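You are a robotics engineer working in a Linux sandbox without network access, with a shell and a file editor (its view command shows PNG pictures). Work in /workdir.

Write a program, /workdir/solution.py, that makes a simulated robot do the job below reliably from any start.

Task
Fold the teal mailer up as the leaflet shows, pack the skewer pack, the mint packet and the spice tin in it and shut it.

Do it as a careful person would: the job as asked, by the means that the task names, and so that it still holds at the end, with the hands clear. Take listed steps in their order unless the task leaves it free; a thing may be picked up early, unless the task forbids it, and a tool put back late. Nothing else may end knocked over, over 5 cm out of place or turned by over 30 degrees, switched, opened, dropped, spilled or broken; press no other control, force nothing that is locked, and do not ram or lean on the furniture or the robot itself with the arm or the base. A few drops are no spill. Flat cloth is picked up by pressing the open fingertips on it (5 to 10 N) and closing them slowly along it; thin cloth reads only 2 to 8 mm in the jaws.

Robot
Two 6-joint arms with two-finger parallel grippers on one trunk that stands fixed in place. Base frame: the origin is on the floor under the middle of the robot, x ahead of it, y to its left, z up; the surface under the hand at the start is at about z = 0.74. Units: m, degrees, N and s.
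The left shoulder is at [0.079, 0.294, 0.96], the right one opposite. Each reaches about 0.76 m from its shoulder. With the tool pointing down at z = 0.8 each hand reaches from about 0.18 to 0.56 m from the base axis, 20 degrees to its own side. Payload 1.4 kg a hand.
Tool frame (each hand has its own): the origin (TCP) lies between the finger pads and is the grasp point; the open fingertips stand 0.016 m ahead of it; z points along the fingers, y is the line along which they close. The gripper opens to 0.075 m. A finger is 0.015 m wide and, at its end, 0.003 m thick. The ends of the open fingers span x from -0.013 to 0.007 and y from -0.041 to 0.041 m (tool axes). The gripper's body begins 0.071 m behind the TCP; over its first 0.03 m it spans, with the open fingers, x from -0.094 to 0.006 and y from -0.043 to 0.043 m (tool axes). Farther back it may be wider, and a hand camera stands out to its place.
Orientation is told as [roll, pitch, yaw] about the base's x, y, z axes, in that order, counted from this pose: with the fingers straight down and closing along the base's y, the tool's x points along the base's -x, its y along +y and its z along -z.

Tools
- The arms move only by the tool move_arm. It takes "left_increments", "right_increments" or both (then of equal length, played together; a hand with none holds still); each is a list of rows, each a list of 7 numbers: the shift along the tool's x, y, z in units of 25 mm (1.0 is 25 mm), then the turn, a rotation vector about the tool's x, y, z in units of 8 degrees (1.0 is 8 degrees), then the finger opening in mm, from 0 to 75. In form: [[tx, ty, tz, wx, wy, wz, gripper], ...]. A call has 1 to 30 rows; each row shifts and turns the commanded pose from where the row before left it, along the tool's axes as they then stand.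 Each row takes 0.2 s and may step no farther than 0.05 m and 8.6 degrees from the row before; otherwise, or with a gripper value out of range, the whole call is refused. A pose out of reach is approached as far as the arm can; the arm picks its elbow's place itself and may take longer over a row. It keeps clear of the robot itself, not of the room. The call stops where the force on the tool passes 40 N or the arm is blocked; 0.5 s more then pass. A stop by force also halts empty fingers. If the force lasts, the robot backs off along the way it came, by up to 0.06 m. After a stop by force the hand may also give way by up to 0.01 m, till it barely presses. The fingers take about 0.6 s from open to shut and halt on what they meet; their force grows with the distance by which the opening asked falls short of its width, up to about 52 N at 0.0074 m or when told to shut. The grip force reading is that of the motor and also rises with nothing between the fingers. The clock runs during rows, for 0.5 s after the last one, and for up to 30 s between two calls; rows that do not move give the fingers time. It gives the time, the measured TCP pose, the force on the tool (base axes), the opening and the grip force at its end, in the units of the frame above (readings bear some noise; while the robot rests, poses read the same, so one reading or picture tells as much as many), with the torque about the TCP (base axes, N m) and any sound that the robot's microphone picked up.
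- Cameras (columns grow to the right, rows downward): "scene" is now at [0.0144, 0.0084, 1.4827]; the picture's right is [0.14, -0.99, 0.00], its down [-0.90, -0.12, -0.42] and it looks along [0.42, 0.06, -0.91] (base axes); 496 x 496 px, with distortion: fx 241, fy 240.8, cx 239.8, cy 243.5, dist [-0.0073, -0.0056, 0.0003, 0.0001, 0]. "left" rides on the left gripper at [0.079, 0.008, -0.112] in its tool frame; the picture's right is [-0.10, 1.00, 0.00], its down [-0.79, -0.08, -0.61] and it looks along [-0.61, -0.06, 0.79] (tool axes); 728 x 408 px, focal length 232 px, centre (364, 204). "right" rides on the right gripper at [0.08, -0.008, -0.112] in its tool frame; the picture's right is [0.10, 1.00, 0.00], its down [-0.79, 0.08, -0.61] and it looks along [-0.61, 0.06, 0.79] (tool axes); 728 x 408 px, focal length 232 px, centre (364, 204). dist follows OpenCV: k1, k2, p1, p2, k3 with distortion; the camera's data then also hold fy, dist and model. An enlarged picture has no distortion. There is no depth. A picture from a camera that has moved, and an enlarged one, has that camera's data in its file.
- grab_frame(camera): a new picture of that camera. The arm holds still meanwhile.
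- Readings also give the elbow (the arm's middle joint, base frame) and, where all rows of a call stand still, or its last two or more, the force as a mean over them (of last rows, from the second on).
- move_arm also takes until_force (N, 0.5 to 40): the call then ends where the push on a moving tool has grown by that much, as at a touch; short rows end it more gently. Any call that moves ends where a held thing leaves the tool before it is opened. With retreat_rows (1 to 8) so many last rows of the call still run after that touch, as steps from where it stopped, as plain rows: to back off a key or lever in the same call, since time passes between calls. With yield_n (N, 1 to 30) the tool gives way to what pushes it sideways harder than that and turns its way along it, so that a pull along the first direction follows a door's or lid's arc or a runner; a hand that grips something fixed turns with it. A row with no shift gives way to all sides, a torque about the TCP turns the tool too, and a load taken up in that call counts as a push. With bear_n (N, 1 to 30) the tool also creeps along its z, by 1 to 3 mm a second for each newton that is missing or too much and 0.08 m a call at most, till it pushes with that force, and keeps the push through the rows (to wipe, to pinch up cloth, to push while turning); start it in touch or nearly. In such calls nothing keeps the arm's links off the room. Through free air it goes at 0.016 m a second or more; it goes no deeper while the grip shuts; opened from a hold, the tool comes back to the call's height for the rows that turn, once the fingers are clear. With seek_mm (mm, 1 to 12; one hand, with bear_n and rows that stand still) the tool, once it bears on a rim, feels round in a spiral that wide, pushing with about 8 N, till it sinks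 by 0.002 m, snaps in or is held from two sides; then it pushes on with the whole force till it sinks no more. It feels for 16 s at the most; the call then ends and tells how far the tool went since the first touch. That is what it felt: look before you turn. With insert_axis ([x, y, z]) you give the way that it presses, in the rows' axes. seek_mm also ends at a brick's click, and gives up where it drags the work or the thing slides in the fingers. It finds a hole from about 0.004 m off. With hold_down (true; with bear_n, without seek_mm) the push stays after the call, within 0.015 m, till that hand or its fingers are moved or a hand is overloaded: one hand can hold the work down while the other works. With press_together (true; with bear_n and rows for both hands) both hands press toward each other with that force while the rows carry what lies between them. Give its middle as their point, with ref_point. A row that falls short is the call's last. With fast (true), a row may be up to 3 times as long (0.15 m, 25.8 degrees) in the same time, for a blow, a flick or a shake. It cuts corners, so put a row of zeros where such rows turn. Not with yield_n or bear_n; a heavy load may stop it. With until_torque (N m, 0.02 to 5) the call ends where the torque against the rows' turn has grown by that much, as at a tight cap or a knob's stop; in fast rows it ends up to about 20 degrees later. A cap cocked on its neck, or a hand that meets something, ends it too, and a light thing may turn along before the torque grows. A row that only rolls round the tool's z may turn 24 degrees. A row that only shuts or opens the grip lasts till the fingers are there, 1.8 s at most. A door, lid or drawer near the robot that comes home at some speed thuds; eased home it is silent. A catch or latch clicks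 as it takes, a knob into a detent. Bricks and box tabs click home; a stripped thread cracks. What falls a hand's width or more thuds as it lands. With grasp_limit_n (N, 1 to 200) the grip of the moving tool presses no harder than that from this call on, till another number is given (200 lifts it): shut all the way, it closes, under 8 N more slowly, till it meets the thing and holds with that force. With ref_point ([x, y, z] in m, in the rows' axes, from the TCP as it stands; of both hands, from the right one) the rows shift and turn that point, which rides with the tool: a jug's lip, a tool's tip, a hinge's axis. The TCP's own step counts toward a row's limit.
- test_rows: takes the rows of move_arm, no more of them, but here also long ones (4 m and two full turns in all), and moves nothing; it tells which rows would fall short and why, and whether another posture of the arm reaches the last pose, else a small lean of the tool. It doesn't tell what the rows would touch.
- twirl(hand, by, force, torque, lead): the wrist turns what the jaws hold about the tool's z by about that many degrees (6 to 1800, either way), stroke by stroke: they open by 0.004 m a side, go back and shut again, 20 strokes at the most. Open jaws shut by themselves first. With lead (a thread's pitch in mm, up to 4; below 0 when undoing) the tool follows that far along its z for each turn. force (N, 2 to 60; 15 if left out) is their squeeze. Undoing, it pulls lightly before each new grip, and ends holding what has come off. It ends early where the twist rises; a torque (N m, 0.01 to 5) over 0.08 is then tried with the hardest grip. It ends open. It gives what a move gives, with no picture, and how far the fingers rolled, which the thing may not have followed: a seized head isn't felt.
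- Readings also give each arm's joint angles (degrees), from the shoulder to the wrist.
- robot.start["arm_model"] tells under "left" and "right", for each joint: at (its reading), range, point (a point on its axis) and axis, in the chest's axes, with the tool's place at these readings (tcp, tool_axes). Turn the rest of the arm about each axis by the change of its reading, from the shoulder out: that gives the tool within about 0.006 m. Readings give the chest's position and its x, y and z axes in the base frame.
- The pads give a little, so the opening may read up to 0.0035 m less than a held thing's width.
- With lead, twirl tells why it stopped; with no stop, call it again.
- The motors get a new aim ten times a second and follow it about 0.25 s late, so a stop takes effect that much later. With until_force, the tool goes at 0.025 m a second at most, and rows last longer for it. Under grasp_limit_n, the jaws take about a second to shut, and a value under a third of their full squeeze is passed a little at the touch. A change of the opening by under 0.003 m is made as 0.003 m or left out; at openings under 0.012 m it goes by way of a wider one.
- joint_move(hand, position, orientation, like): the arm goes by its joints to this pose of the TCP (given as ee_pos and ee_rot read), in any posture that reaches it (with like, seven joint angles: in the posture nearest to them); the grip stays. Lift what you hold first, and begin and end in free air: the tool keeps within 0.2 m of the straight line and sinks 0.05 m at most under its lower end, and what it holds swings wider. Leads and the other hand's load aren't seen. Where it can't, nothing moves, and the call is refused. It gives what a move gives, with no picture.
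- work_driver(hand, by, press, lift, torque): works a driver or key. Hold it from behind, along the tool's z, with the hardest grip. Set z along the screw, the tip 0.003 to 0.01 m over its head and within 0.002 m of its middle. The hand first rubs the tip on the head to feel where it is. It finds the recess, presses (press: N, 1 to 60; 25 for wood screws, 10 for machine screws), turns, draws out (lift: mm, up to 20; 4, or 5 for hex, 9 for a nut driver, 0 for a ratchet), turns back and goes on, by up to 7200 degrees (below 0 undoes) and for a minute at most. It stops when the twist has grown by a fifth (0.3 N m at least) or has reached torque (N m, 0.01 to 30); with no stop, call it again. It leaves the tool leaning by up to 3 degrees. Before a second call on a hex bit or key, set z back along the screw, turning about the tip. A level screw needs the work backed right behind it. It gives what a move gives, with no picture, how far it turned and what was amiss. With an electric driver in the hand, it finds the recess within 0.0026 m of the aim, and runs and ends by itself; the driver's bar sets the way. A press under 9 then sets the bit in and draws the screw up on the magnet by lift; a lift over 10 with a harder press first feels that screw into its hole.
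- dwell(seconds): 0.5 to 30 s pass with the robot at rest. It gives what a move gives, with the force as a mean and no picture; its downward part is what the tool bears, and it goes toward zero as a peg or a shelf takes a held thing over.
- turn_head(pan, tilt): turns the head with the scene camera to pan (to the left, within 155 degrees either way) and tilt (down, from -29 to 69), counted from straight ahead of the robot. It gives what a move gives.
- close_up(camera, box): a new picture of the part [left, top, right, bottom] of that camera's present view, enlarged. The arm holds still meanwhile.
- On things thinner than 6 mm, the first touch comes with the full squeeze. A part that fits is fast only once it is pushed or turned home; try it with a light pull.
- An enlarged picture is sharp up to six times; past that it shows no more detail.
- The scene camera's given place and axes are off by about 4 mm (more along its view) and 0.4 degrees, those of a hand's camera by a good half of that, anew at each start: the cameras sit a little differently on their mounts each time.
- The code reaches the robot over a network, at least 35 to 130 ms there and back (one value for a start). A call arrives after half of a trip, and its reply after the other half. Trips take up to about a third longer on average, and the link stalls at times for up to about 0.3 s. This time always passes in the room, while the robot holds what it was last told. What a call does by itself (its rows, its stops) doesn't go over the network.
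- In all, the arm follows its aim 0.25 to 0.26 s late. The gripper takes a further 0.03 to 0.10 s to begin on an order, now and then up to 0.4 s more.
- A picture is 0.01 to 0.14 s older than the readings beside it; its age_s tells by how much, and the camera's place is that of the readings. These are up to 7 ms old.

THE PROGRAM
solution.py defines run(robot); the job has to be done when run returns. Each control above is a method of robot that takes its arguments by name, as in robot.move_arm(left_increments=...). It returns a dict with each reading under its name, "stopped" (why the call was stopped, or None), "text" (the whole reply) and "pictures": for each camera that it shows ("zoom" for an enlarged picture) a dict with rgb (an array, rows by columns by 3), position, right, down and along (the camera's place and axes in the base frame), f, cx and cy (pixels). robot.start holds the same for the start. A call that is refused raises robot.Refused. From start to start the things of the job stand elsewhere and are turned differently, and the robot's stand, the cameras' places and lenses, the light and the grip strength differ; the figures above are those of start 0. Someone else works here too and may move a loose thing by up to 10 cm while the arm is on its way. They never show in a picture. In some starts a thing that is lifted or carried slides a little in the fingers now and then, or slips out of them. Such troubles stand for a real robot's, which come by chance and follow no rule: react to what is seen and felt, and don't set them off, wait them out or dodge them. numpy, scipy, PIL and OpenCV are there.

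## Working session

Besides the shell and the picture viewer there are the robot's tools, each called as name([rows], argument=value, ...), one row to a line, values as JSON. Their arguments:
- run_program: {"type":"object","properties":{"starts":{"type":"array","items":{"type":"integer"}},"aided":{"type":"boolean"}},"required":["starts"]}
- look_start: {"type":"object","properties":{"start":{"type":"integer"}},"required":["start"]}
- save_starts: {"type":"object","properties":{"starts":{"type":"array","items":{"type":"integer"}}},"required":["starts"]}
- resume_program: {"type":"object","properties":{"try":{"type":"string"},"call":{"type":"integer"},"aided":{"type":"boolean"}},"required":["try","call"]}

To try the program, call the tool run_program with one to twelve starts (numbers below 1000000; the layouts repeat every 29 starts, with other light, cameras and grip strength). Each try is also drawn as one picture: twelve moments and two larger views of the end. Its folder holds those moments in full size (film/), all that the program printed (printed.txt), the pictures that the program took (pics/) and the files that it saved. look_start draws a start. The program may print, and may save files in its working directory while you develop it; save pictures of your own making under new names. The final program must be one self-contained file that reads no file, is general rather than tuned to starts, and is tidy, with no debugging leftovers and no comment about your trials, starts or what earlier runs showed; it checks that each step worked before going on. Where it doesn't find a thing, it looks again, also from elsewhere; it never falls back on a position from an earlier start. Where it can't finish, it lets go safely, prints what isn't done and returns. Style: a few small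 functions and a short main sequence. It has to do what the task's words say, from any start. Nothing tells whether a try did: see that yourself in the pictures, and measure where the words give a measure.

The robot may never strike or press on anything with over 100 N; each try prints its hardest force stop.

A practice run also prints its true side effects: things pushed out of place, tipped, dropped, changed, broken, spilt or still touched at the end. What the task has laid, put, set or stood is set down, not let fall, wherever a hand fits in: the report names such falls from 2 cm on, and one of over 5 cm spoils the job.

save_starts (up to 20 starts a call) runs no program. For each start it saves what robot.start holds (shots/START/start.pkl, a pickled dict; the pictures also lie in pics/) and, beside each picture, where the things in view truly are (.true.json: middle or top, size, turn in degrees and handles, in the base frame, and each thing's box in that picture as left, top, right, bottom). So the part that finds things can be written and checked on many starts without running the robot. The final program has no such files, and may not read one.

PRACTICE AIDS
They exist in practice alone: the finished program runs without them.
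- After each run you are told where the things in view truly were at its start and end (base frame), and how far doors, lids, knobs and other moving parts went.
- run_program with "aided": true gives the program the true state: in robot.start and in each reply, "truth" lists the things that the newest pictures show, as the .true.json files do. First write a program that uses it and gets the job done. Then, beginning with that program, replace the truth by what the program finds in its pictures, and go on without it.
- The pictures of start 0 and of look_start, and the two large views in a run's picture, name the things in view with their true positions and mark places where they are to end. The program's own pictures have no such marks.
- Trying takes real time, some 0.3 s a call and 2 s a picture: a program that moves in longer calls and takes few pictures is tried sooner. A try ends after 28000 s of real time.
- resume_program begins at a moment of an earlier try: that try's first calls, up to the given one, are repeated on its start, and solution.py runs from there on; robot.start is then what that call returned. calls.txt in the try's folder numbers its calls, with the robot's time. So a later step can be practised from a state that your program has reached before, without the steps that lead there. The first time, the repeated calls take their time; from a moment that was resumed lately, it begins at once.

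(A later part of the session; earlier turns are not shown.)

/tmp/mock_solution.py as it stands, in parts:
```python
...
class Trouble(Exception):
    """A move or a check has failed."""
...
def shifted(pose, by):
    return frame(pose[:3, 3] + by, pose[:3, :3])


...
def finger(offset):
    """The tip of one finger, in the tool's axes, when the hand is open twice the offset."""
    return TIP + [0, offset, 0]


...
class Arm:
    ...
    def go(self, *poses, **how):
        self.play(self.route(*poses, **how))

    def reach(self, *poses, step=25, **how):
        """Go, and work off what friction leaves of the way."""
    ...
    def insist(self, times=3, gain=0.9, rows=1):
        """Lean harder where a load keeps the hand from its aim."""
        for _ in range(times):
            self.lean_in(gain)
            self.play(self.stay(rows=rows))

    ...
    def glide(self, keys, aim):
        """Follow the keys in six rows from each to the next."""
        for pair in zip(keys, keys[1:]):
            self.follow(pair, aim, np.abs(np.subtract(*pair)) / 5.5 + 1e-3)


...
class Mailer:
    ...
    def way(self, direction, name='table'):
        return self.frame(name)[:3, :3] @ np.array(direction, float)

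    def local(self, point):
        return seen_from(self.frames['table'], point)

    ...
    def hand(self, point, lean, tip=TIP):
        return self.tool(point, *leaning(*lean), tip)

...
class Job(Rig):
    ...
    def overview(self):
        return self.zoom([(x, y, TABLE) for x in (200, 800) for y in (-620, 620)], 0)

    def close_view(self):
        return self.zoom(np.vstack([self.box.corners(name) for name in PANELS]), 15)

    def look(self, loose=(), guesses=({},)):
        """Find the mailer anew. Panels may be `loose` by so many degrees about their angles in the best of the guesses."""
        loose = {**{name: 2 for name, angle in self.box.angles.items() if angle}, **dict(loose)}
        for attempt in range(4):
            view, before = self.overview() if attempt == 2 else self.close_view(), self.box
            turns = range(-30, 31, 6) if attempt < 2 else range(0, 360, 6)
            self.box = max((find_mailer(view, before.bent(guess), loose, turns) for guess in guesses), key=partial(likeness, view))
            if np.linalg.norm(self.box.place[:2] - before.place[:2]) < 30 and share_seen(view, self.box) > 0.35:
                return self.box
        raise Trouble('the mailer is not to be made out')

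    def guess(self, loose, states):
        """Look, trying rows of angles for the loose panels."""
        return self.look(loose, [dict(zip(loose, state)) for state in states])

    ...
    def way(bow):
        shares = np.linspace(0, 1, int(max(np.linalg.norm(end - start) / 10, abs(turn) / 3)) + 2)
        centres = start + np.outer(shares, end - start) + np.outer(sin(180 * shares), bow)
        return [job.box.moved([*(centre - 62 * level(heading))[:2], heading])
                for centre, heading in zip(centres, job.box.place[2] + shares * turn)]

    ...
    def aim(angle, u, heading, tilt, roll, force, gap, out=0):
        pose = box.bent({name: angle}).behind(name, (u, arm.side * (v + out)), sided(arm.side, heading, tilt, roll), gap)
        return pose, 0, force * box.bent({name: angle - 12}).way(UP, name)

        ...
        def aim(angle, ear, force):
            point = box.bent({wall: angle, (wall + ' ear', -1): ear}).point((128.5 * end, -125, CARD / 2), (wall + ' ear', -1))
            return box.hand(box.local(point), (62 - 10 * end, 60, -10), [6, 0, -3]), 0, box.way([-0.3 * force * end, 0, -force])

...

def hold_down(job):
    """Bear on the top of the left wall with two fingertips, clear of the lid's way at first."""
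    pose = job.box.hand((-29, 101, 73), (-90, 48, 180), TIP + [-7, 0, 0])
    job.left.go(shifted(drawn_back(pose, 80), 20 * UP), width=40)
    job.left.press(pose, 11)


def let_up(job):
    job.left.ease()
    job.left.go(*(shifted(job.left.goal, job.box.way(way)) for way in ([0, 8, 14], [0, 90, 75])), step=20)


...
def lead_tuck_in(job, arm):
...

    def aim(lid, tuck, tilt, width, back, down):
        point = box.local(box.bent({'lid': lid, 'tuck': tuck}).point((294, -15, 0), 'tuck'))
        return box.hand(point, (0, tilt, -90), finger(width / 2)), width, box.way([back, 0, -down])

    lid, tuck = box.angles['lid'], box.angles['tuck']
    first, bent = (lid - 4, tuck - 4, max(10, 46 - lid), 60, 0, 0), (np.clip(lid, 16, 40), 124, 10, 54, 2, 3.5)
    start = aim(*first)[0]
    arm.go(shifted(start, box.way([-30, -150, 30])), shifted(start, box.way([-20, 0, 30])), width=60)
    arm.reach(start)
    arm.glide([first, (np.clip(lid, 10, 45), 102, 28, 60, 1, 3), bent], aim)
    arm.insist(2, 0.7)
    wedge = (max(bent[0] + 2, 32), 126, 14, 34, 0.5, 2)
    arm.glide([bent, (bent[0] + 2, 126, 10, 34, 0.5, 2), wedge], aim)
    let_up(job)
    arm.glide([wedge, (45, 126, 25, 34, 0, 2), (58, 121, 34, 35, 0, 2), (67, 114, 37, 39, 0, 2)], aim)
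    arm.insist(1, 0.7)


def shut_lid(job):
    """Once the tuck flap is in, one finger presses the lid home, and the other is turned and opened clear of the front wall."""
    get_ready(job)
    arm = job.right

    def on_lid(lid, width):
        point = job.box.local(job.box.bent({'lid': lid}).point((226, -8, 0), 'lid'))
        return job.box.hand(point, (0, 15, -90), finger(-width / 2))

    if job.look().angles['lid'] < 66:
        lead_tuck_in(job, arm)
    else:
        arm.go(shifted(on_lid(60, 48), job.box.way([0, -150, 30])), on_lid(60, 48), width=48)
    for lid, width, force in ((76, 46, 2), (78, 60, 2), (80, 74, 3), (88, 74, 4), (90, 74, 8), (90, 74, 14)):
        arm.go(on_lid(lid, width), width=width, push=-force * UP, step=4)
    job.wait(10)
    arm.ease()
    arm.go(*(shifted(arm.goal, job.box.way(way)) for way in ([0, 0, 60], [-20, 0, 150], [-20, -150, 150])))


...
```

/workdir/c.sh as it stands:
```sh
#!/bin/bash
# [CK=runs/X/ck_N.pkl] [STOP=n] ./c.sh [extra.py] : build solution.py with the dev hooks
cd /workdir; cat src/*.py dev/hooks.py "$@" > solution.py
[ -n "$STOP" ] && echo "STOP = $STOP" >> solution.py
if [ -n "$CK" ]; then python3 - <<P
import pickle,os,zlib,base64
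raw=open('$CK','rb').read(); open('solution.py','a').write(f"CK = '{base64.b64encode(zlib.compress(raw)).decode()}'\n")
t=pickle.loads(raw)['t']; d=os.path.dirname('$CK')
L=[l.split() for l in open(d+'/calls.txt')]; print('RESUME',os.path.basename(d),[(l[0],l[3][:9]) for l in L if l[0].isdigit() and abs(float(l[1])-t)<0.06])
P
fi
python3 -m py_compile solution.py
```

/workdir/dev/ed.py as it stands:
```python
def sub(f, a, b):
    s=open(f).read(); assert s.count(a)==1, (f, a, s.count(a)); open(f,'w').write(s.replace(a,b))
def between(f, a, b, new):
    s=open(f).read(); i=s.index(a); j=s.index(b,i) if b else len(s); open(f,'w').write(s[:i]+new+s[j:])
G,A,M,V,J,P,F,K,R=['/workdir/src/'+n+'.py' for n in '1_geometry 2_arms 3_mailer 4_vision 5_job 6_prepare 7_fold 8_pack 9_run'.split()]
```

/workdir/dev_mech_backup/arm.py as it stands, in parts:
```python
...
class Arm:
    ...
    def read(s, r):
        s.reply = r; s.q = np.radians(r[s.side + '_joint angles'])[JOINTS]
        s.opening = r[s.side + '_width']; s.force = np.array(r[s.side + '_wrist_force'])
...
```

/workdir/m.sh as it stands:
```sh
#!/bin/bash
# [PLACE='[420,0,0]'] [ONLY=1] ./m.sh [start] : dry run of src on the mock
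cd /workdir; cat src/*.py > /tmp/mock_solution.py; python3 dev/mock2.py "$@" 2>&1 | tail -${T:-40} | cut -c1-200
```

```bash
cd /workdir; cat > /tmp/e.py <<'E'
exec(open('dev/ed.py').read())
between(K, "    hold_down(job)\n    box = job.look()\n\n    def aim(lid, tuck, tilt", '\n\ndef shut_lid', """    def aim(lid, tuck, tilt, width, back, down):
        point = job.box.local(job.box.bent({'lid': lid, 'tuck': tuck}).point((294, -15, 0), 'tuck'))
        return job.box.hand(point, (0, tilt, -90), finger(width / 2)), width, job.box.way([back, 0, -down])

    hold_down(job)
    lid, tuck = job.look().angles['lid'], job.box.angles['tuck']
    first, bent = (lid - 4, tuck - 4, max(10, 46 - lid), 60, 0, 0), (np.clip(lid, 16, 40), 124, 10, 54, 2, 3.5)
    wedge, above = (max(bent[0] + 2, 32), 126, 14, 35, 0.5, 2), (58, 121, 34, 36, 0, 2)
    start = aim(*first)[0]
    arm.go(shifted(start, job.box.way([-30, -150, 30])), shifted(start, job.box.way([-20, 0, 30])), width=60)
    arm.reach(start)
    arm.glide([first, (np.clip(lid, 10, 45), 102, 28, 60, 1, 3), bent], aim)
    arm.insist(2, 0.7)
    arm.glide([bent, (bent[0] + 2, 126, 10, 35, 0.5, 2), wedge], aim)
    let_up(job)
    arm.glide([wedge, (45, 126, 25, 35, 0, 2), above], aim)
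    job.guess({'lid': 10, 'tuck': 8}, [(40, 138), (57, 130)])  # the pull may have dragged the mailer along
    arm.glide([above, (68, 114, 37, 39, 0, 2)], aim)
    arm.insist(1, 0.7)
""")
sub(J, """        for attempt in range(4):
            view, before = self.overview() if attempt == 2 else self.close_view(), self.box
""", """        known = self.box
        for attempt in range(4):
            view, before = self.overview() if attempt == 2 else self.close_view(), self.box
""")
sub(J, """        raise Trouble('the mailer is not to be made out')""", """        self.box = known
        raise Trouble('the mailer is not to be made out')""")
E
python3 /tmp/e.py; PLACE='[430,0,0]' PACKED=1 STEPS='[14,15,16,17]' ./m.sh 0 | cut -c1-170 | tail; ./c.sh
```

```text
0 edge 204 at [430.   0.   0.]
The mailer is folded, packed and shut.
fold_tuck leaned 5 right[  12.   43.  134.  -85.   29. -105.] at 1589,1591
mock ok 197 s
```

run_program(starts=[20,55,29,32,33,35,36,39,40,42], aided=true)

```text
start 20: the program ran to its end; ended at 1709 s after 1082 calls; force stops 0; side effects: none; picture: runs/099_start20/film.png
truly, at the start (base frame, m): teal mailer middle [0.445, 0.09, 0.741], turned 33.0 degrees; skewer pack middle [0.363, -0.249, 0.748], turned -176.0 degrees; teal mailer inside top [0.442, 0.094, 0.743], turned 33.0 degrees; mint packet middle [0.613, 0.369, 0.748], turned -121.0 degrees; spice tin middle [0.453, 0.491, 0.748], turned -149.0 degrees; teal mailer left inner wall middle [0.262, -0.026, 0.741], turned to 0.0 degrees (shut 90.0, open 0.0); teal mailer left wall top middle [0.295, -0.005, 0.741], turned to 0.0 degrees (shut 90.0, open 0.0); teal mailer left outer wall middle [0.327, 0.015, 0.741], turned to 0.0 degrees (shut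 90.0, open 0.0); teal mailer left front ear middle [0.388, -0.059, 0.741], turned to -0.0 degrees (shut 90.0, open 0.0); teal mailer left back ear middle [0.286, 0.102, 0.741], turned to 0.0 degrees (shut 90.0, open 0.0); teal mailer left lid wing middle [0.241, 0.189, 0.741], turned to 0.0 degrees (shut 90.0, open 0.0); teal mailer front wall middle [0.497, 0.009, 0.741], turned to 0.0 degrees (shut 90.0, open 0.0); teal mailer back wall middle [0.392, 0.172, 0.741], turned to -0.0 degrees (shut 90.0, open 0.0); teal mailer tuck flap middle [0.292, 0.33, 0.741], turned to -0.0 degrees (shut 90.0, open 0.0); teal mailer lid middle [0.341, 0.252, 0.741], turned to -0.0 degrees (shut 90.0, open 0.0); teal mailer right lid wing middle [0.441, 0.317, 0.741], turned to 0.0 degrees (shut 90.0, open 0.0)
truly, at the end (base frame, m): teal mailer middle [0.398, -0.016, 0.741], turned -93.0 degrees; skewer pack middle [0.394, -0.018, 0.751], turned -102.0 degrees; teal mailer inside top [0.402, -0.016, 0.743], turned -93.0 degrees; mint packet middle [0.398, -0.015, 0.767], turned 97.0 degrees; spice tin middle [0.396, -0.014, 0.783], turned 96.0 degrees
truly, parts that move: teal mailer left inner wall turns from 90 (shut) to 0 (open) degrees: 0 at the start, 0 to 110.7 on the way, 100.8 at the end; teal mailer left wall top turns from 90 (shut) to 0 (open) degrees: 0 at the start, -0.1 to 85.1 on the way, 78.5 at the end; teal mailer left outer wall turns from 90 (shut) to 0 (open) degrees: 0 at the start, -0.1 to 91.1 on the way, 89.7 at the end; teal mailer left front ear turns from 90 (shut) to 0 (open) degrees: -0 at the start, -8 to 154.6 on the way, 89.6 at the end; teal mailer left back ear turns from 90 (shut) to 0 (open) degrees: 0 at the start, -18 to 155.8 on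 the way, 90 at the end; teal mailer left lid wing turns from 90 (shut) to 0 (open) degrees: 0 at the start, 0 to 151.1 on the way, 89.5 at the end; teal mailer front wall turns from 90 (shut) to 0 (open) degrees: 0 at the start, -0.3 to 140.1 on the way, 89.8 at the end; teal mailer back wall turns from 90 (shut) to 0 (open) degrees: -0 at the start, -0 to 144.3 on the way, 91.1 at the end
the skewer pack does not lie in the middle
the mailer is not to be made out
the lid is not shut
the mailer is not to be made out
the lid is not shut
the mailer is not to be made out
the lid is not shut
the mailer is not to be made out
the lid is not shut
the mailer is not to be made out
the lid is not shut
Not done: shut the lid

start 55: the program ran to its end; ended at 1328 s after 859 calls; force stops 0; side effects: none; picture: runs/099_start55/film.png
truly, at the start (base frame, m): teal mailer middle [0.374, 0.104, 0.741], turned -96.0 degrees; skewer pack middle [0.479, -0.351, 0.748], turned -166.0 degrees; teal mailer inside top [0.378, 0.104, 0.743], turned -96.0 degrees; mint packet middle [0.492, 0.422, 0.748], turned -38.0 degrees; spice tin middle [0.257, 0.412, 0.748], turned -87.0 degrees; teal mailer right front ear middle [0.265, -0.012, 0.741], turned to -0.0 degrees (shut 90.0, open 0.0); teal mailer left front ear middle [0.292, 0.241, 0.741], turned to -0.0 degrees (shut 90.0, open 0.0); teal mailer left outer wall middle [0.389, 0.242, 0.741], turned to 0.0 degrees (shut 90.0, open 0.0); teal mailer right outer wall middle [0.359, -0.034, 0.741], turned to 0.0 degrees (shut 90.0, open 0.0); teal mailer left wall top middle [0.393, 0.281, 0.741], turned to 0.0 degrees (shut 90.0, open 0.0); teal mailer front wall middle [0.278, 0.115, 0.741], turned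 to 0.0 degrees (shut 90.0, open 0.0); teal mailer right wall top middle [0.355, -0.073, 0.741], turned to 0.0 degrees (shut 90.0, open 0.0); teal mailer left inner wall middle [0.397, 0.319, 0.741], turned to 0.0 degrees (shut 90.0, open 0.0); teal mailer right inner wall middle [0.351, -0.111, 0.741], turned to 0.0 degrees (shut 90.0, open 0.0); teal mailer right back ear middle [0.455, -0.033, 0.741], turned to 0.0 degrees (shut 90.0, open 0.0); teal mailer left back ear middle [0.483, 0.221, 0.741], turned to 0.0 degrees (shut 90.0, open 0.0)
truly, at the end (base frame, m): teal mailer middle [0.411, -0.002, 0.741], turned -87.0 degrees; skewer pack middle [0.411, -0.006, 0.751], turned -96.0 degrees; teal mailer inside top [0.415, -0.002, 0.743], turned -87.0 degrees; mint packet middle [0.412, -0.001, 0.767], turned -78.0 degrees; spice tin middle [0.411, -0.005, 0.783], turned 102.0 degrees
truly, parts that move: teal mailer right front ear turns from 90 (shut) to 0 (open) degrees: -0 at the start, -11.8 to 160.3 on the way, 89.6 at the end; teal mailer left front ear turns from 90 (shut) to 0 (open) degrees: -0 at the start, -11.8 to 156.6 on the way, 89.9 at the end; teal mailer left outer wall turns from 90 (shut) to 0 (open) degrees: 0 at the start, 0 to 91 on the way, 89.7 at the end; teal mailer right outer wall turns from 90 (shut) to 0 (open) degrees: 0 at the start, 0 to 90.4 on the way, 89.6 at the end; teal mailer left wall top turns from 90 (shut) to 0 (open) degrees: 0 at the start, 0 to 82.6 on the way, 79 at the end; teal mailer front wall turns from 90 (shut) to 0 (open) degrees: 0 at the start, 0 to 141.9 on the way, 89.7 at the end; teal mailer right wall top turns from 90 (shut) to 0 (open) degrees: 0 at the start, -0.1 to 99.6 on the way, 83.6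 at the end; teal mailer left inner wall turns from 90 (shut) to 0 (open) degrees: 0 at the start, 0 to 111.2 on the way, 100.3 at the end
the mailer is not to be made out
the mailer is not to be made out
the mailer is not to be made out
the mailer is not to be made out
the mailer is not to be made out
the mailer is not to be made out
the mailer is not to be made out
the lid is not shut
a pose is out of reach
a pose is out of reach
Not done: shut the lid

start 29: the program ran to its end; ended at 1617 s after 1031 calls; force stops 2, the hardest at 40 N; side effects: none; picture: runs/099_start29/film.png
truly, at the start (base frame, m): teal mailer middle [0.424, 0.016, 0.741], turned -90.0 degrees; skewer pack middle [0.3, -0.295, 0.748], turned -112.0 degrees; teal mailer inside top [0.428, 0.016, 0.743], turned -90.0 degrees; mint packet middle [0.284, 0.262, 0.748], turned -157.0 degrees; spice tin middle [0.229, 0.411, 0.748], turned -64.0 degrees; teal mailer left inner wall middle [0.425, 0.232, 0.741], turned to 0.0 degrees (shut 90.0, open 0.0); teal mailer right front ear middle [0.327, -0.111, 0.741], turned to -0.0 degrees (shut 90.0, open 0.0); teal mailer left wall top middle [0.425, 0.194, 0.741], turned to 0.0 degrees (shut 90.0, open 0.0); teal mailer front wall middle [0.327, 0.017, 0.741], turned to 0.0 degrees (shut 90.0, open 0.0); teal mailer left front ear middle [0.329, 0.144, 0.741], turned to -0.0 degrees (shut 90.0, open 0.0); teal mailer left outer wall middle [0.425, 0.155, 0.741], turned to 0.0 degrees (shut 90.0, open 0.0); teal mailer right outer wall middle [0.423, -0.123, 0.741], turned to 0.0 degrees (shut 90.0, open 0.0); teal mailer right wall top middle [0.423, -0.162, 0.741], turned to 0.0 degrees (shut 90.0, open 0.0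); teal mailer left back ear middle [0.52, 0.143, 0.741], turned to 0.0 degrees (shut 90.0, open 0.0); teal mailer right inner wall middle [0.422, -0.2, 0.741], turned to 0.0 degrees (shut 90.0, open 0.0); teal mailer right back ear middle [0.519, -0.112, 0.741], turned to 0.0 degrees (shut 90.0, open 0.0)
truly, at the end (base frame, m): teal mailer middle [0.398, -0.003, 0.741], turned -83.0 degrees; skewer pack middle [0.397, -0.004, 0.751], turned -92.0 degrees; teal mailer inside top [0.402, -0.003, 0.743], turned -83.0 degrees; mint packet middle [0.395, -0.001, 0.767], turned 105.0 degrees; spice tin middle [0.393, -0.001, 0.783], turned -75.0 degrees; linen caddy middle [0.405, 0.785, 0.76], turned -90.0 degrees
truly, parts that move: teal mailer left inner wall turns from 90 (shut) to 0 (open) degrees: 0 at the start, 0 to 116.3 on the way, 100.6 at the end; teal mailer right front ear turns from 90 (shut) to 0 (open) degrees: -0 at the start, -8.8 to 157.1 on the way, 89.6 at the end; teal mailer left wall top turns from 90 (shut) to 0 (open) degrees: 0 at the start, 0 to 81.9 on the way, 78.7 at the end; teal mailer front wall turns from 90 (shut) to 0 (open) degrees: 0 at the start, -0.1 to 140.5 on the way, 90.2 at the end; teal mailer left front ear turns from 90 (shut) to 0 (open) degrees: -0 at the start, -8.8 to 155.6 on the way, 89.6 at the end; teal mailer left outer wall turns from 90 (shut) to 0 (open) degrees: 0 at the start, 0 to 91.1 on the way, 89.7 at the end; teal mailer right outer wall turns from 90 (shut) to 0 (open) degrees: 0 at the start, -0.8 to 90.4 on the way, 89.6 at the end; teal mailer right wall top turns from 90 (shut) to 0 (open) degrees: 0 at the start, -0.2 to 99.6 on the way, 91.6 at the end
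the mailer is not to be made out
the lid is not shut
the mailer is not to be made out
the lid is not shut
the mailer is not to be made out
the lid is not shut
the mailer is not to be made out
the lid is not shut
the mailer is not to be made out
the mailer is not to be made out
Not done: shut the lid

start 32: the program ran to its end; ended at 1291 s after 849 calls; force stops 0; side effects: none; picture: runs/099_start32/film.png
truly, at the start (base frame, m): teal mailer middle [0.454, 0.123, 0.741], turned -147.0 degrees; skewer pack middle [0.453, -0.275, 0.748], turned 40.0 degrees; teal mailer inside top [0.456, 0.12, 0.743], turned -147.0 degrees; mint packet middle [0.371, 0.418, 0.748], turned -121.0 degrees; spice tin middle [0.523, 0.49, 0.748], turned 145.0 degrees; teal mailer right inner wall middle [0.273, 0.005, 0.741], turned to -0.0 degrees (shut 90.0, open 0.0); teal mailer right wall top middle [0.305, 0.026, 0.741], turned to -0.0 degrees (shut 90.0, open 0.0); teal mailer right outer wall middle [0.337, 0.047, 0.741], turned to -0.0 degrees (shut 90.0, open 0.0); teal mailer right back ear middle [0.4, -0.027, 0.741], turned to 0.0 degrees (shut 90.0, open 0.0); teal mailer right front ear middle [0.294, 0.133, 0.741], turned to -0.0 degrees (shut 90.0, open 0.0); teal mailer right lid wing middle [0.46, -0.103, 0.741], turned to 0.0 degrees (shut 90.0, open 0.0); teal mailer front wall middle [0.4, 0.204, 0.741], turned to 0.0 degrees (shut 90.0, open 0.0); teal mailer back wall middle [0.507, 0.042, 0.741], turned to -0.0 degrees (shut 90.0, open 0.0); teal mailer left front ear middle [0.508, 0.273, 0.741], turned to -0.0 degrees (shut 90.0, open 0.0); teal mailer lid middle [0.559, -0.037, 0.741], turned to -0.0 degrees (shut 90.0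, open 0.0); teal mailer left outer wall middle [0.57, 0.2, 0.741], turned to 0.0 degrees (shut 90.0, open 0.0)
truly, at the end (base frame, m): teal mailer middle [0.41, -0.003, 0.741], turned -86.0 degrees; skewer pack middle [0.408, -0.004, 0.751], turned 85.0 degrees; teal mailer inside top [0.414, -0.003, 0.743], turned -86.0 degrees; mint packet middle [0.416, -0.006, 0.767], turned 101.0 degrees; spice tin middle [0.407, -0.002, 0.783], turned 103.0 degrees
truly, parts that move: teal mailer right inner wall turns from 90 (shut) to 0 (open) degrees: -0 at the start, -0 to 111.3 on the way, 86.2 at the end; teal mailer right wall top turns from 90 (shut) to 0 (open) degrees: -0 at the start, -0.1 to 99.5 on the way, 93.3 at the end; teal mailer right outer wall turns from 90 (shut) to 0 (open) degrees: -0 at the start, -0 to 90.4 on the way, 89.6 at the end; teal mailer right back ear turns from 90 (shut) to 0 (open) degrees: 0 at the start, -16.4 to 157.1 on the way, 89.6 at the end; teal mailer right front ear turns from 90 (shut) to 0 (open) degrees: -0 at the start, -10.4 to 159.2 on the way, 89.6 at the end; teal mailer right lid wing turns from 90 (shut) to 0 (open) degrees: 0 at the start, 0 to 160.4 on the way, 92.3 at the end; teal mailer front wall turns from 90 (shut) to 0 (open) degrees: 0 at the start, 0 to 141.3 on the way, 89.7 at the end; teal mailer back wall turns from 90 (shut) to 0 (open) degrees: -0 at the start, -0 to 143.6 on the way, 91.1 at the end
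the fingers missed the mint packet
the mint packet is not in the mailer
the mailer is not to be made out
the lid is not shut
a pose is out of reach
a pose is out of reach
a pose is out of reach
a pose is out of reach
a pose is out of reach
a pose is out of reach
a pose is out of reach
a pose is out of reach
Not done: shut the lid

start 33: the program ran to its end; ended at 1570 s after 977 calls; force stops 0; side effects: kit box on the floor; kit spice on the floor; picture: runs/099_start33/film.png
truly, at the start (base frame, m): teal mailer middle [0.422, 0.166, 0.741], turned -91.0 degrees; skewer pack middle [0.426, -0.286, 0.748], turned 159.0 degrees; teal mailer inside top [0.426, 0.166, 0.743], turned -91.0 degrees; mint packet middle [0.247, 0.558, 0.748], turned -118.0 degrees; spice tin middle [0.267, 0.382, 0.748], turned -159.0 degrees; teal mailer right front ear middle [0.325, 0.039, 0.741], turned to -0.0 degrees (shut 90.0, open 0.0); teal mailer left front ear middle [0.328, 0.294, 0.741], turned to -0.0 degrees (shut 90.0, open 0.0); teal mailer left inner wall middle [0.424, 0.382, 0.741], turned to 0.0 degrees (shut 90.0, open 0.0); teal mailer left wall top middle [0.424, 0.344, 0.741], turned to 0.0 degrees (shut 90.0, open 0.0); teal mailer right wall top middle [0.421, -0.012, 0.741], turned to 0.0 degrees (shut 90.0, open 0.0); teal mailer left outer wall middle [0.423, 0.305, 0.741], turned to 0.0 degrees (shut 90.0, open 0.0); teal mailer right outer wall middle [0.421, 0.027, 0.741], turned to 0.0 degrees (shut 90.0, open 0.0); teal mailer right inner wall middle [0.42, -0.05, 0.741], turned to 0.0 degrees (shut 90.0, open 0.0); teal mailer front wall middle [0.325, 0.167, 0.741], turned to 0.0 degrees (shut 90.0, open 0.0); teal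 mailer left back ear middle [0.519, 0.293, 0.741], turned to 0.0 degrees (shut 90.0, open 0.0); teal mailer right back ear middle [0.517, 0.037, 0.741], turned to 0.0 degrees (shut 90.0, open 0.0)
truly, at the end (base frame, m): teal mailer middle [0.305, -0.684, 0.063], turned -53.0 degrees; skewer pack middle [0.253, -0.707, 0.011], turned -75.0 degrees
truly, parts that move: teal mailer right front ear turns from 90 (shut) to 0 (open) degrees: -0 at the start, -10.2 to 159.3 on the way, 89.6 at the end; teal mailer left front ear turns from 90 (shut) to 0 (open) degrees: -0 at the start, -10.2 to 158.1 on the way, 90 at the end; teal mailer left inner wall turns from 90 (shut) to 0 (open) degrees: 0 at the start, -0.1 to 116.7 on the way, 101 at the end; teal mailer left wall top turns from 90 (shut) to 0 (open) degrees: 0 at the start, 0 to 79.7 on the way, 78.1 at the end; teal mailer right wall top turns from 90 (shut) to 0 (open) degrees: 0 at the start, -0.1 to 99.5 on the way, 92.4 at the end; teal mailer left outer wall turns from 90 (shut) to 0 (open) degrees: 0 at the start, 0 to 91.5 on the way, 90.3 at the end; teal mailer right outer wall turns from 90 (shut) to 0 (open) degrees: 0 at the start, -0.5 to 90.4 on the way, 89.6 at the end; teal mailer right inner wall turns from 90 (shut) to 0 (open) degrees: 0 at the start, 0 to 109.2 on the way, 87.1 at the end
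the mailer is not to be made out
the lid is not shut
the mailer is not to be made out
the lid is not shut
the mailer is not to be made out
the mailer is not to be made out
the mailer is not to be made out
the mailer is not to be made out
the mailer is not to be made out
the mailer is not to be made out
Not done: shut the lid

start 35: the program ran to its end; ended at 1591 s after 1039 calls; force stops 1, the hardest at 40 N; side effects: none; picture: runs/099_start35/film.png
truly, at the start (base frame, m): teal mailer middle [0.46, -0.041, 0.741], turned 80.0 degrees; skewer pack middle [0.382, -0.5, 0.748], turned -1.0 degrees; teal mailer inside top [0.456, -0.041, 0.743], turned 80.0 degrees; mint packet middle [0.421, 0.279, 0.748], turned -42.0 degrees; spice tin middle [0.278, 0.358, 0.748], turned 36.0 degrees; teal mailer left back ear middle [0.343, -0.149, 0.741], turned to 0.0 degrees (shut 90.0, open 0.0); teal mailer left outer wall middle [0.435, -0.178, 0.741], turned to 0.0 degrees (shut 90.0, open 0.0); teal mailer left wall top middle [0.428, -0.216, 0.741], turned to 0.0 degrees (shut 90.0, open 0.0); teal mailer left inner wall middle [0.421, -0.254, 0.741], turned to 0.0 degrees (shut 90.0, open 0.0); teal mailer left lid wing middle [0.249, -0.123, 0.741], turned to 0.0 degrees (shut 90.0, open 0.0); teal mailer right lid wing middle [0.292, 0.11, 0.741], turned to 0.0 degrees (shut 90.0, open 0.0); teal mailer back wall middle [0.365, -0.024, 0.741], turned to -0.0 degrees (shut 90.0, open 0.0); teal mailer right back ear middle [0.389, 0.102, 0.741], turned to 0.0 degrees (shut 90.0, open 0.0); teal mailer left front ear middle [0.531, -0.184, 0.741], turned to -0.0 degrees (shut 90.0, open 0.0); teal mailer lid middle [0.271, -0.006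, 0.741], turned to -0.0 degrees (shut 90.0, open 0.0); teal mailer tuck flap middle [0.181, 0.01, 0.741], turned to -0.0 degrees (shut 90.0, open 0.0)
truly, at the end (base frame, m): teal mailer middle [0.373, 0.001, 0.741], turned -94.0 degrees; skewer pack middle [0.37, -0.004, 0.751], turned 77.0 degrees; teal mailer inside top [0.377, 0.001, 0.743], turned -94.0 degrees; mint packet middle [0.382, 0.001, 0.767], turned -89.0 degrees; spice tin middle [0.371, -0.001, 0.783], turned -84.0 degrees
truly, parts that move: teal mailer left back ear turns from 90 (shut) to 0 (open) degrees: 0 at the start, -14.4 to 153.8 on the way, 89.6 at the end; teal mailer left outer wall turns from 90 (shut) to 0 (open) degrees: 0 at the start, -0.1 to 91.9 on the way, 89.7 at the end; teal mailer left wall top turns from 90 (shut) to 0 (open) degrees: 0 at the start, 0 to 80 on the way, 78.2 at the end; teal mailer left inner wall turns from 90 (shut) to 0 (open) degrees: 0 at the start, -0.1 to 112 on the way, 101.1 at the end; teal mailer left lid wing turns from 90 (shut) to 0 (open) degrees: 0 at the start, 0 to 157.9 on the way, 89.6 at the end; teal mailer right lid wing turns from 90 (shut) to 0 (open) degrees: 0 at the start, 0 to 153 on the way, 90.5 at the end; teal mailer back wall turns from 90 (shut) to 0 (open) degrees: -0 at the start, -0 to 143 on the way, 91.1 at the end; teal mailer right back ear turns from 90 (shut) to 0 (open) degrees: 0 at the start, -14.4 to 152.7 on the way, 89.6 at the end
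the mailer is not to be made out
the lid is not shut
the mailer is not to be made out
the lid is not shut
the mailer is not to be made out
the lid is not shut
the mailer is not to be made out
the lid is not shut
the mailer is not to be made out
the lid is not shut
Not done: shut the lid

start 36: the program ran to its end; ended at 629 s after 401 calls; force stops 0; side effects: kit leaflet on the floor; picture: runs/099_start36/film.png
truly, at the start (base frame, m): teal mailer middle [0.357, 0.09, 0.741], turned -69.0 degrees; skewer pack middle [0.517, -0.263, 0.748], turned 42.0 degrees; teal mailer inside top [0.361, 0.091, 0.743], turned -69.0 degrees; mint packet middle [0.575, 0.37, 0.748], turned -6.0 degrees; spice tin middle [0.272, 0.435, 0.748], turned -25.0 degrees; teal mailer right front ear middle [0.315, -0.064, 0.741], turned to -0.0 degrees (shut 90.0, open 0.0); teal mailer front wall middle [0.267, 0.054, 0.741], turned to 0.0 degrees (shut 90.0, open 0.0); teal mailer left inner wall middle [0.278, 0.291, 0.741], turned to 0.0 degrees (shut 90.0, open 0.0); teal mailer left back ear middle [0.399, 0.244, 0.741], turned to 0.0 degrees (shut 90.0, open 0.0); teal mailer left wall top middle [0.292, 0.255, 0.741], turned to 0.0 degrees (shut 90.0, open 0.0); teal mailer right outer wall middle [0.408, -0.039, 0.741], turned to 0.0 degrees (shut 90.0, open 0.0); teal mailer right wall top middle [0.422, -0.076, 0.741], turned to 0.0 degrees (shut 90.0, open 0.0); teal mailer left outer wall middle [0.306, 0.219, 0.741], turned to 0.0 degrees (shut 90.0, open 0.0); teal mailer left lid wing middle [0.493, 0.271, 0.741], turned to 0.0 degrees (shut 90.0, open 0.0); teal mailer right inner wall middle [0.436, -0.111, 0.741], turned to 0.0 degrees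 (shut 90.0, open 0.0); teal mailer left front ear middle [0.221, 0.174, 0.741], turned to -0.0 degrees (shut 90.0, open 0.0)
truly, at the end (base frame, m): teal mailer middle [0.525, -0.277, 0.775], turned -140.0 degrees; skewer pack middle [0.478, -0.402, 0.748], turned 39.0 degrees; teal mailer inside top [0.528, -0.28, 0.775], turned -140.0 degrees; mint packet middle [0.45, 0.519, 0.748], turned -2.0 degrees; spice tin middle [0.306, 0.508, 0.748], turned -24.0 degrees; teal mailer right inner wall middle [0.36, -0.415, 0.792], turned to -0.2 degrees (shut 90.0, open 0.0); teal mailer right wall top middle [0.389, -0.391, 0.789], turned to -0.4 degrees (shut 90.0, open 0.0); teal mailer right front ear middle [0.398, -0.317, 0.838], turned to -1.0 degrees (shut 90.0, open 0.0); teal mailer right outer wall middle [0.419, -0.366, 0.786], turned to 0.1 degrees (shut 90.0, open 0.0); teal mailer right back ear middle [0.485, -0.43, 0.765], turned to 0.9 degrees (shut 90.0, open 0.0)
truly, parts that move: teal mailer right front ear turns from 90 (shut) to 0 (open) degrees: -0 at the start, -12.4 to 0.7 on the way, -1 at the end; teal mailer front wall turns from 90 (shut) to 0 (open) degrees: 0 at the start, 0 to 141.2 on the way, 83.7 at the end; teal mailer left inner wall turns from 90 (shut) to 0 (open) degrees: 0 at the start, 0 to 1.2 on the way, 1.2 at the end; teal mailer left back ear turns from 90 (shut) to 0 (open) degrees: 0 at the start, 0 to 0.1 on the way, 0.1 at the end; teal mailer left wall top turns from 90 (shut) to 0 (open) degrees: 0 at the start, 0 to 1.2 on the way, 1.2 at the end; teal mailer right outer wall turns from 90 (shut) to 0 (open) degrees: 0 at the start, 0 to 2.3 on the way, 0.1 at the end; teal mailer right wall top turns from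 90 (shut) to 0 (open) degrees: 0 at the start, -0.4 to 0 on the way, -0.4 at the end; teal mailer left outer wall turns from 90 (shut) to 0 (open) degrees: 0 at the start, 0 to 2.1 on the way, 0.9 at the end
the arm stopped: right hand out of reach, approached as far as the arm can
the mailer is not to be made out
the mailer is not to be made out
the mailer is not to be made out
the mailer is not to be made out
the mailer is not to be made out
the mailer is not to be made out
the mailer is not to be made out
the mailer is not to be made out
the mailer is not to be made out
Not done: fold the front wall, fold the back wall, centre the mailer, fold the left ears, fold the right ears, square the walls up, lock the left wall, lock the right wall, pack the skewer pack, pack the mint packet, pack the spice tin, fold the tuck flap, fold the left wing, fold the right wing, shut the lid

start 39: the program ran to its end; ended at 1710 s after 1076 calls; force stops 0; side effects: none; picture: runs/099_start39/film.png
truly, at the start (base frame, m): teal mailer middle [0.419, 0.002, 0.741], turned -88.0 degrees; skewer pack middle [0.475, -0.353, 0.748], turned 151.0 degrees; teal mailer inside top [0.423, 0.002, 0.743], turned -88.0 degrees; mint packet middle [0.658, 0.238, 0.748], turned -87.0 degrees; spice tin middle [0.412, 0.328, 0.748], turned -34.0 degrees; teal mailer right front ear middle [0.328, -0.129, 0.741], turned to -0.0 degrees (shut 90.0, open 0.0); teal mailer right outer wall middle [0.424, -0.137, 0.741], turned to 0.0 degrees (shut 90.0, open 0.0); teal mailer right wall top middle [0.425, -0.176, 0.741], turned to 0.0 degrees (shut 90.0, open 0.0); teal mailer right inner wall middle [0.427, -0.214, 0.741], turned to 0.0 degrees (shut 90.0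, open 0.0); teal mailer front wall middle [0.322, -0.002, 0.741], turned to 0.0 degrees (shut 90.0, open 0.0); teal mailer right back ear middle [0.519, -0.122, 0.741], turned to 0.0 degrees (shut 90.0, open 0.0); teal mailer left front ear middle [0.319, 0.126, 0.741], turned to -0.0 degrees (shut 90.0, open 0.0); teal mailer left outer wall middle [0.414, 0.141, 0.741], turned to 0.0 degrees (shut 90.0, open 0.0); teal mailer left wall top middle [0.413, 0.179, 0.741], turned to 0.0 degrees (shut 90.0, open 0.0); teal mailer left inner wall middle [0.411, 0.218, 0.741], turned to 0.0 degrees (shut 90.0, open 0.0); teal mailer back wall middle [0.516, 0.005, 0.741], turned to -0.0 degrees (shut 90.0, open 0.0)
truly, at the end (base frame, m): teal mailer middle [0.371, -0.009, 0.741], turned -90.0 degrees; skewer pack middle [0.366, -0.011, 0.751], turned -99.0 degrees; teal mailer inside top [0.375, -0.009, 0.743], turned -90.0 degrees; mint packet middle [0.368, -0.005, 0.767], turned -81.0 degrees; spice tin middle [0.368, -0.004, 0.783], turned -81.0 degrees
truly, parts that move: teal mailer right front ear turns from 90 (shut) to 0 (open) degrees: -0 at the start, -11.4 to 159.6 on the way, 89.6 at the end; teal mailer right outer wall turns from 90 (shut) to 0 (open) degrees: 0 at the start, 0 to 90.4 on the way, 89.7 at the end; teal mailer right wall top turns from 90 (shut) to 0 (open) degrees: 0 at the start, -0.1 to 99.7 on the way, 83.1 at the end; teal mailer right inner wall turns from 90 (shut) to 0 (open) degrees: 0 at the start, 0 to 105 on the way, 96.3 at the end; teal mailer front wall turns from 90 (shut) to 0 (open) degrees: 0 at the start, -0.1 to 141.8 on the way, 89.9 at the end; teal mailer right back ear turns from 90 (shut) to 0 (open) degrees: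 0 at the start, -16.2 to 154.7 on the way, 89.6 at the end; teal mailer left front ear turns from 90 (shut) to 0 (open) degrees: -0 at the start, -11.4 to 158.5 on the way, 89.7 at the end; teal mailer left outer wall turns from 90 (shut) to 0 (open) degrees: 0 at the start, -0.3 to 90.8 on the way, 89.7 at the end
an ear has not stayed in
the mailer is not to be made out
the lid is not shut
the mailer is not to be made out
the lid is not shut
the mailer is not to be made out
the lid is not shut
the mailer is not to be made out
the lid is not shut
the mailer is not to be made out
the lid is not shut
Not done: shut the lid

start 40: the program ran to its end; ended at 1619 s after 1042 calls; force stops 1, the hardest at 40 N; side effects: none; picture: runs/099_start40/film.png
truly, at the start (base frame, m): teal mailer middle [0.374, 0.176, 0.741], turned -97.0 degrees; skewer pack middle [0.488, -0.241, 0.748], turned -116.0 degrees; teal mailer inside top [0.378, 0.175, 0.743], turned -97.0 degrees; mint packet middle [0.344, 0.565, 0.748], turned 4.0 degrees; spice tin middle [0.61, 0.451, 0.748], turned -164.0 degrees; teal mailer left front ear middle [0.294, 0.313, 0.741], turned to -0.0 degrees (shut 90.0, open 0.0); teal mailer right front ear middle [0.264, 0.06, 0.741], turned to -0.0 degrees (shut 90.0, open 0.0); teal mailer right wall top middle [0.353, -0.001, 0.741], turned to 0.0 degrees (shut 90.0, open 0.0); teal mailer right outer wall middle [0.358, 0.038, 0.741], turned to 0.0 degrees (shut 90.0, open 0.0); teal mailer left outer wall middle [0.39, 0.314, 0.741], turned to 0.0 degrees (shut 90.0, open 0.0); teal mailer right inner wall middle [0.349, -0.039, 0.741], turned to 0.0 degrees (shut 90.0, open 0.0); teal mailer left wall top middle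 [0.394, 0.352, 0.741], turned to 0.0 degrees (shut 90.0, open 0.0); teal mailer left inner wall middle [0.399, 0.39, 0.741], turned to 0.0 degrees (shut 90.0, open 0.0); teal mailer front wall middle [0.278, 0.187, 0.741], turned to 0.0 degrees (shut 90.0, open 0.0); teal mailer right back ear middle [0.454, 0.038, 0.741], turned to 0.0 degrees (shut 90.0, open 0.0); teal mailer left back ear middle [0.484, 0.291, 0.741], turned to 0.0 degrees (shut 90.0, open 0.0)
truly, at the end (base frame, m): teal mailer middle [0.403, -0.013, 0.741], turned -91.0 degrees; skewer pack middle [0.399, -0.016, 0.751], turned -99.0 degrees; teal mailer inside top [0.407, -0.013, 0.743], turned -91.0 degrees; mint packet middle [0.403, -0.013, 0.767], turned -82.0 degrees; spice tin middle [0.4, -0.014, 0.783], turned 98.0 degrees
truly, parts that move: teal mailer left front ear turns from 90 (shut) to 0 (open) degrees: -0 at the start, -13.2 to 157.3 on the way, 89.7 at the end; teal mailer right front ear turns from 90 (shut) to 0 (open) degrees: -0 at the start, -13.3 to 158 on the way, 89.6 at the end; teal mailer right wall top turns from 90 (shut) to 0 (open) degrees: 0 at the start, -0.2 to 99.6 on the way, 88.5 at the end; teal mailer right outer wall turns from 90 (shut) to 0 (open) degrees: 0 at the start, 0 to 90.4 on the way, 89.6 at the end; teal mailer left outer wall turns from 90 (shut) to 0 (open) degrees: 0 at the start, 0 to 91 on the way, 89.7 at the end; teal mailer right inner wall turns from 90 (shut) to 0 (open) degrees: 0 at the start, -0.1 to 108.9 on the way, 91 at the end; teal mailer left wall top turns from 90 (shut) to 0 (open) degrees: 0 at the start, 0 to 80.3 on the way, 78.8 at the end; teal mailer left inner wall turns from 90 (shut) to 0 (open) degrees: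 0 at the start, 0 to 114.5 on the way, 100.5 at the end
the mailer is not to be made out
the lid is not shut
the mailer is not to be made out
the lid is not shut
the mailer is not to be made out
the lid is not shut
the mailer is not to be made out
the lid is not shut
the mailer is not to be made out
the lid is not shut
Not done: shut the lid

start 42: the program ran to its end; ended at 1568 s after 1039 calls; force stops 0; side effects: none; picture: runs/099_start42/film.png
truly, at the start (base frame, m): teal mailer middle [0.302, -0.024, 0.741], turned -89.0 degrees; skewer pack middle [0.345, -0.396, 0.748], turned -73.0 degrees; teal mailer inside top [0.306, -0.024, 0.743], turned -89.0 degrees; mint packet middle [0.34, 0.386, 0.748], turned -125.0 degrees; spice tin middle [0.46, 0.239, 0.748], turned 15.0 degrees; teal mailer right outer wall middle [0.305, -0.163, 0.741], turned to 0.0 degrees (shut 90.0, open 0.0); teal mailer left wall top middle [0.299, 0.154, 0.741], turned to 0.0 degrees (shut 90.0, open 0.0); teal mailer left inner wall middle [0.298, 0.192, 0.741], turned to 0.0 degrees (shut 90.0, open 0.0); teal mailer left outer wall middle [0.3, 0.115, 0.741], turned to 0.0 degrees (shut 90.0, open 0.0); teal mailer right wall top middle [0.305, -0.202, 0.741], turned to 0.0 degrees (shut 90.0, open 0.0); teal mailer right back ear middle [0.4, -0.15, 0.741], turned to 0.0 degrees (shut 90.0, open 0.0); teal mailer right front ear middle [0.209, -0.153, 0.741], turned to -0.0 degrees (shut 90.0, open 0.0); teal mailer right inner wall middle [0.306, -0.24, 0.741], turned to 0.0 degrees (shut 90.0, open 0.0); teal mailer left front ear middle [0.204, 0.102, 0.741], turned to -0.0 degrees (shut 90.0, open 0.0); teal mailer back wall middle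 [0.399, -0.022, 0.741], turned to -0.0 degrees (shut 90.0, open 0.0); teal mailer left back ear middle [0.395, 0.105, 0.741], turned to 0.0 degrees (shut 90.0, open 0.0)
truly, at the end (base frame, m): teal mailer middle [0.46, 0.121, 0.741], turned -75.0 degrees; skewer pack middle [0.454, 0.117, 0.751], turned 94.0 degrees; teal mailer inside top [0.464, 0.122, 0.743], turned -75.0 degrees; mint packet middle [0.454, 0.115, 0.767], turned 112.0 degrees; spice tin middle [0.45, 0.113, 0.783], turned -68.0 degrees; teal mailer left lid wing middle [0.447, 0.213, 0.856], turned to 88.2 degrees (shut 90.0, open 0.0); teal mailer left wall top middle [0.435, 0.218, 0.813], turned to 76.6 degrees (shut 90.0, open 0.0); teal mailer left front ear middle [0.402, 0.209, 0.776], turned to 89.6 degrees (shut 90.0, open 0.0); teal mailer left outer wall middle [0.434, 0.221, 0.777], turned to 89.8 degrees (shut 90.0, open 0.0)
truly, parts that move: teal mailer right outer wall turns from 90 (shut) to 0 (open) degrees: 0 at the start, 0 to 90.4 on the way, 89.6 at the end; teal mailer left wall top turns from 90 (shut) to 0 (open) degrees: 0 at the start, 0 to 80.5 on the way, 76.6 at the end; teal mailer left inner wall turns from 90 (shut) to 0 (open) degrees: 0 at the start, -0.1 to 112.2 on the way, 102.7 at the end; teal mailer left outer wall turns from 90 (shut) to 0 (open) degrees: 0 at the start, 0 to 91.1 on the way, 89.8 at the end; teal mailer right wall top turns from 90 (shut) to 0 (open) degrees: 0 at the start, -0.1 to 99.4 on the way, 86.3 at the end; teal mailer right back ear turns from 90 (shut) to 0 (open) degrees: 0 at the start, -14.9 to 155.5 on the way, 89.6 at the end; teal mailer right front ear turns from 90 (shut) to 0 (open) degrees: -0 at the start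, -9.7 to 162.8 on the way, 89.6 at the end; teal mailer right inner wall turns from 90 (shut) to 0 (open) degrees: 0 at the start, 0 to 114.1 on the way, 93.1 at the end
the mailer is not to be made out
the lid is not shut
the mailer is not to be made out
the lid is not shut
the mailer is not to be made out
the lid is not shut
the mailer is not to be made out
the lid is not shut
the lid is not shut
Not done: shut the lid
```

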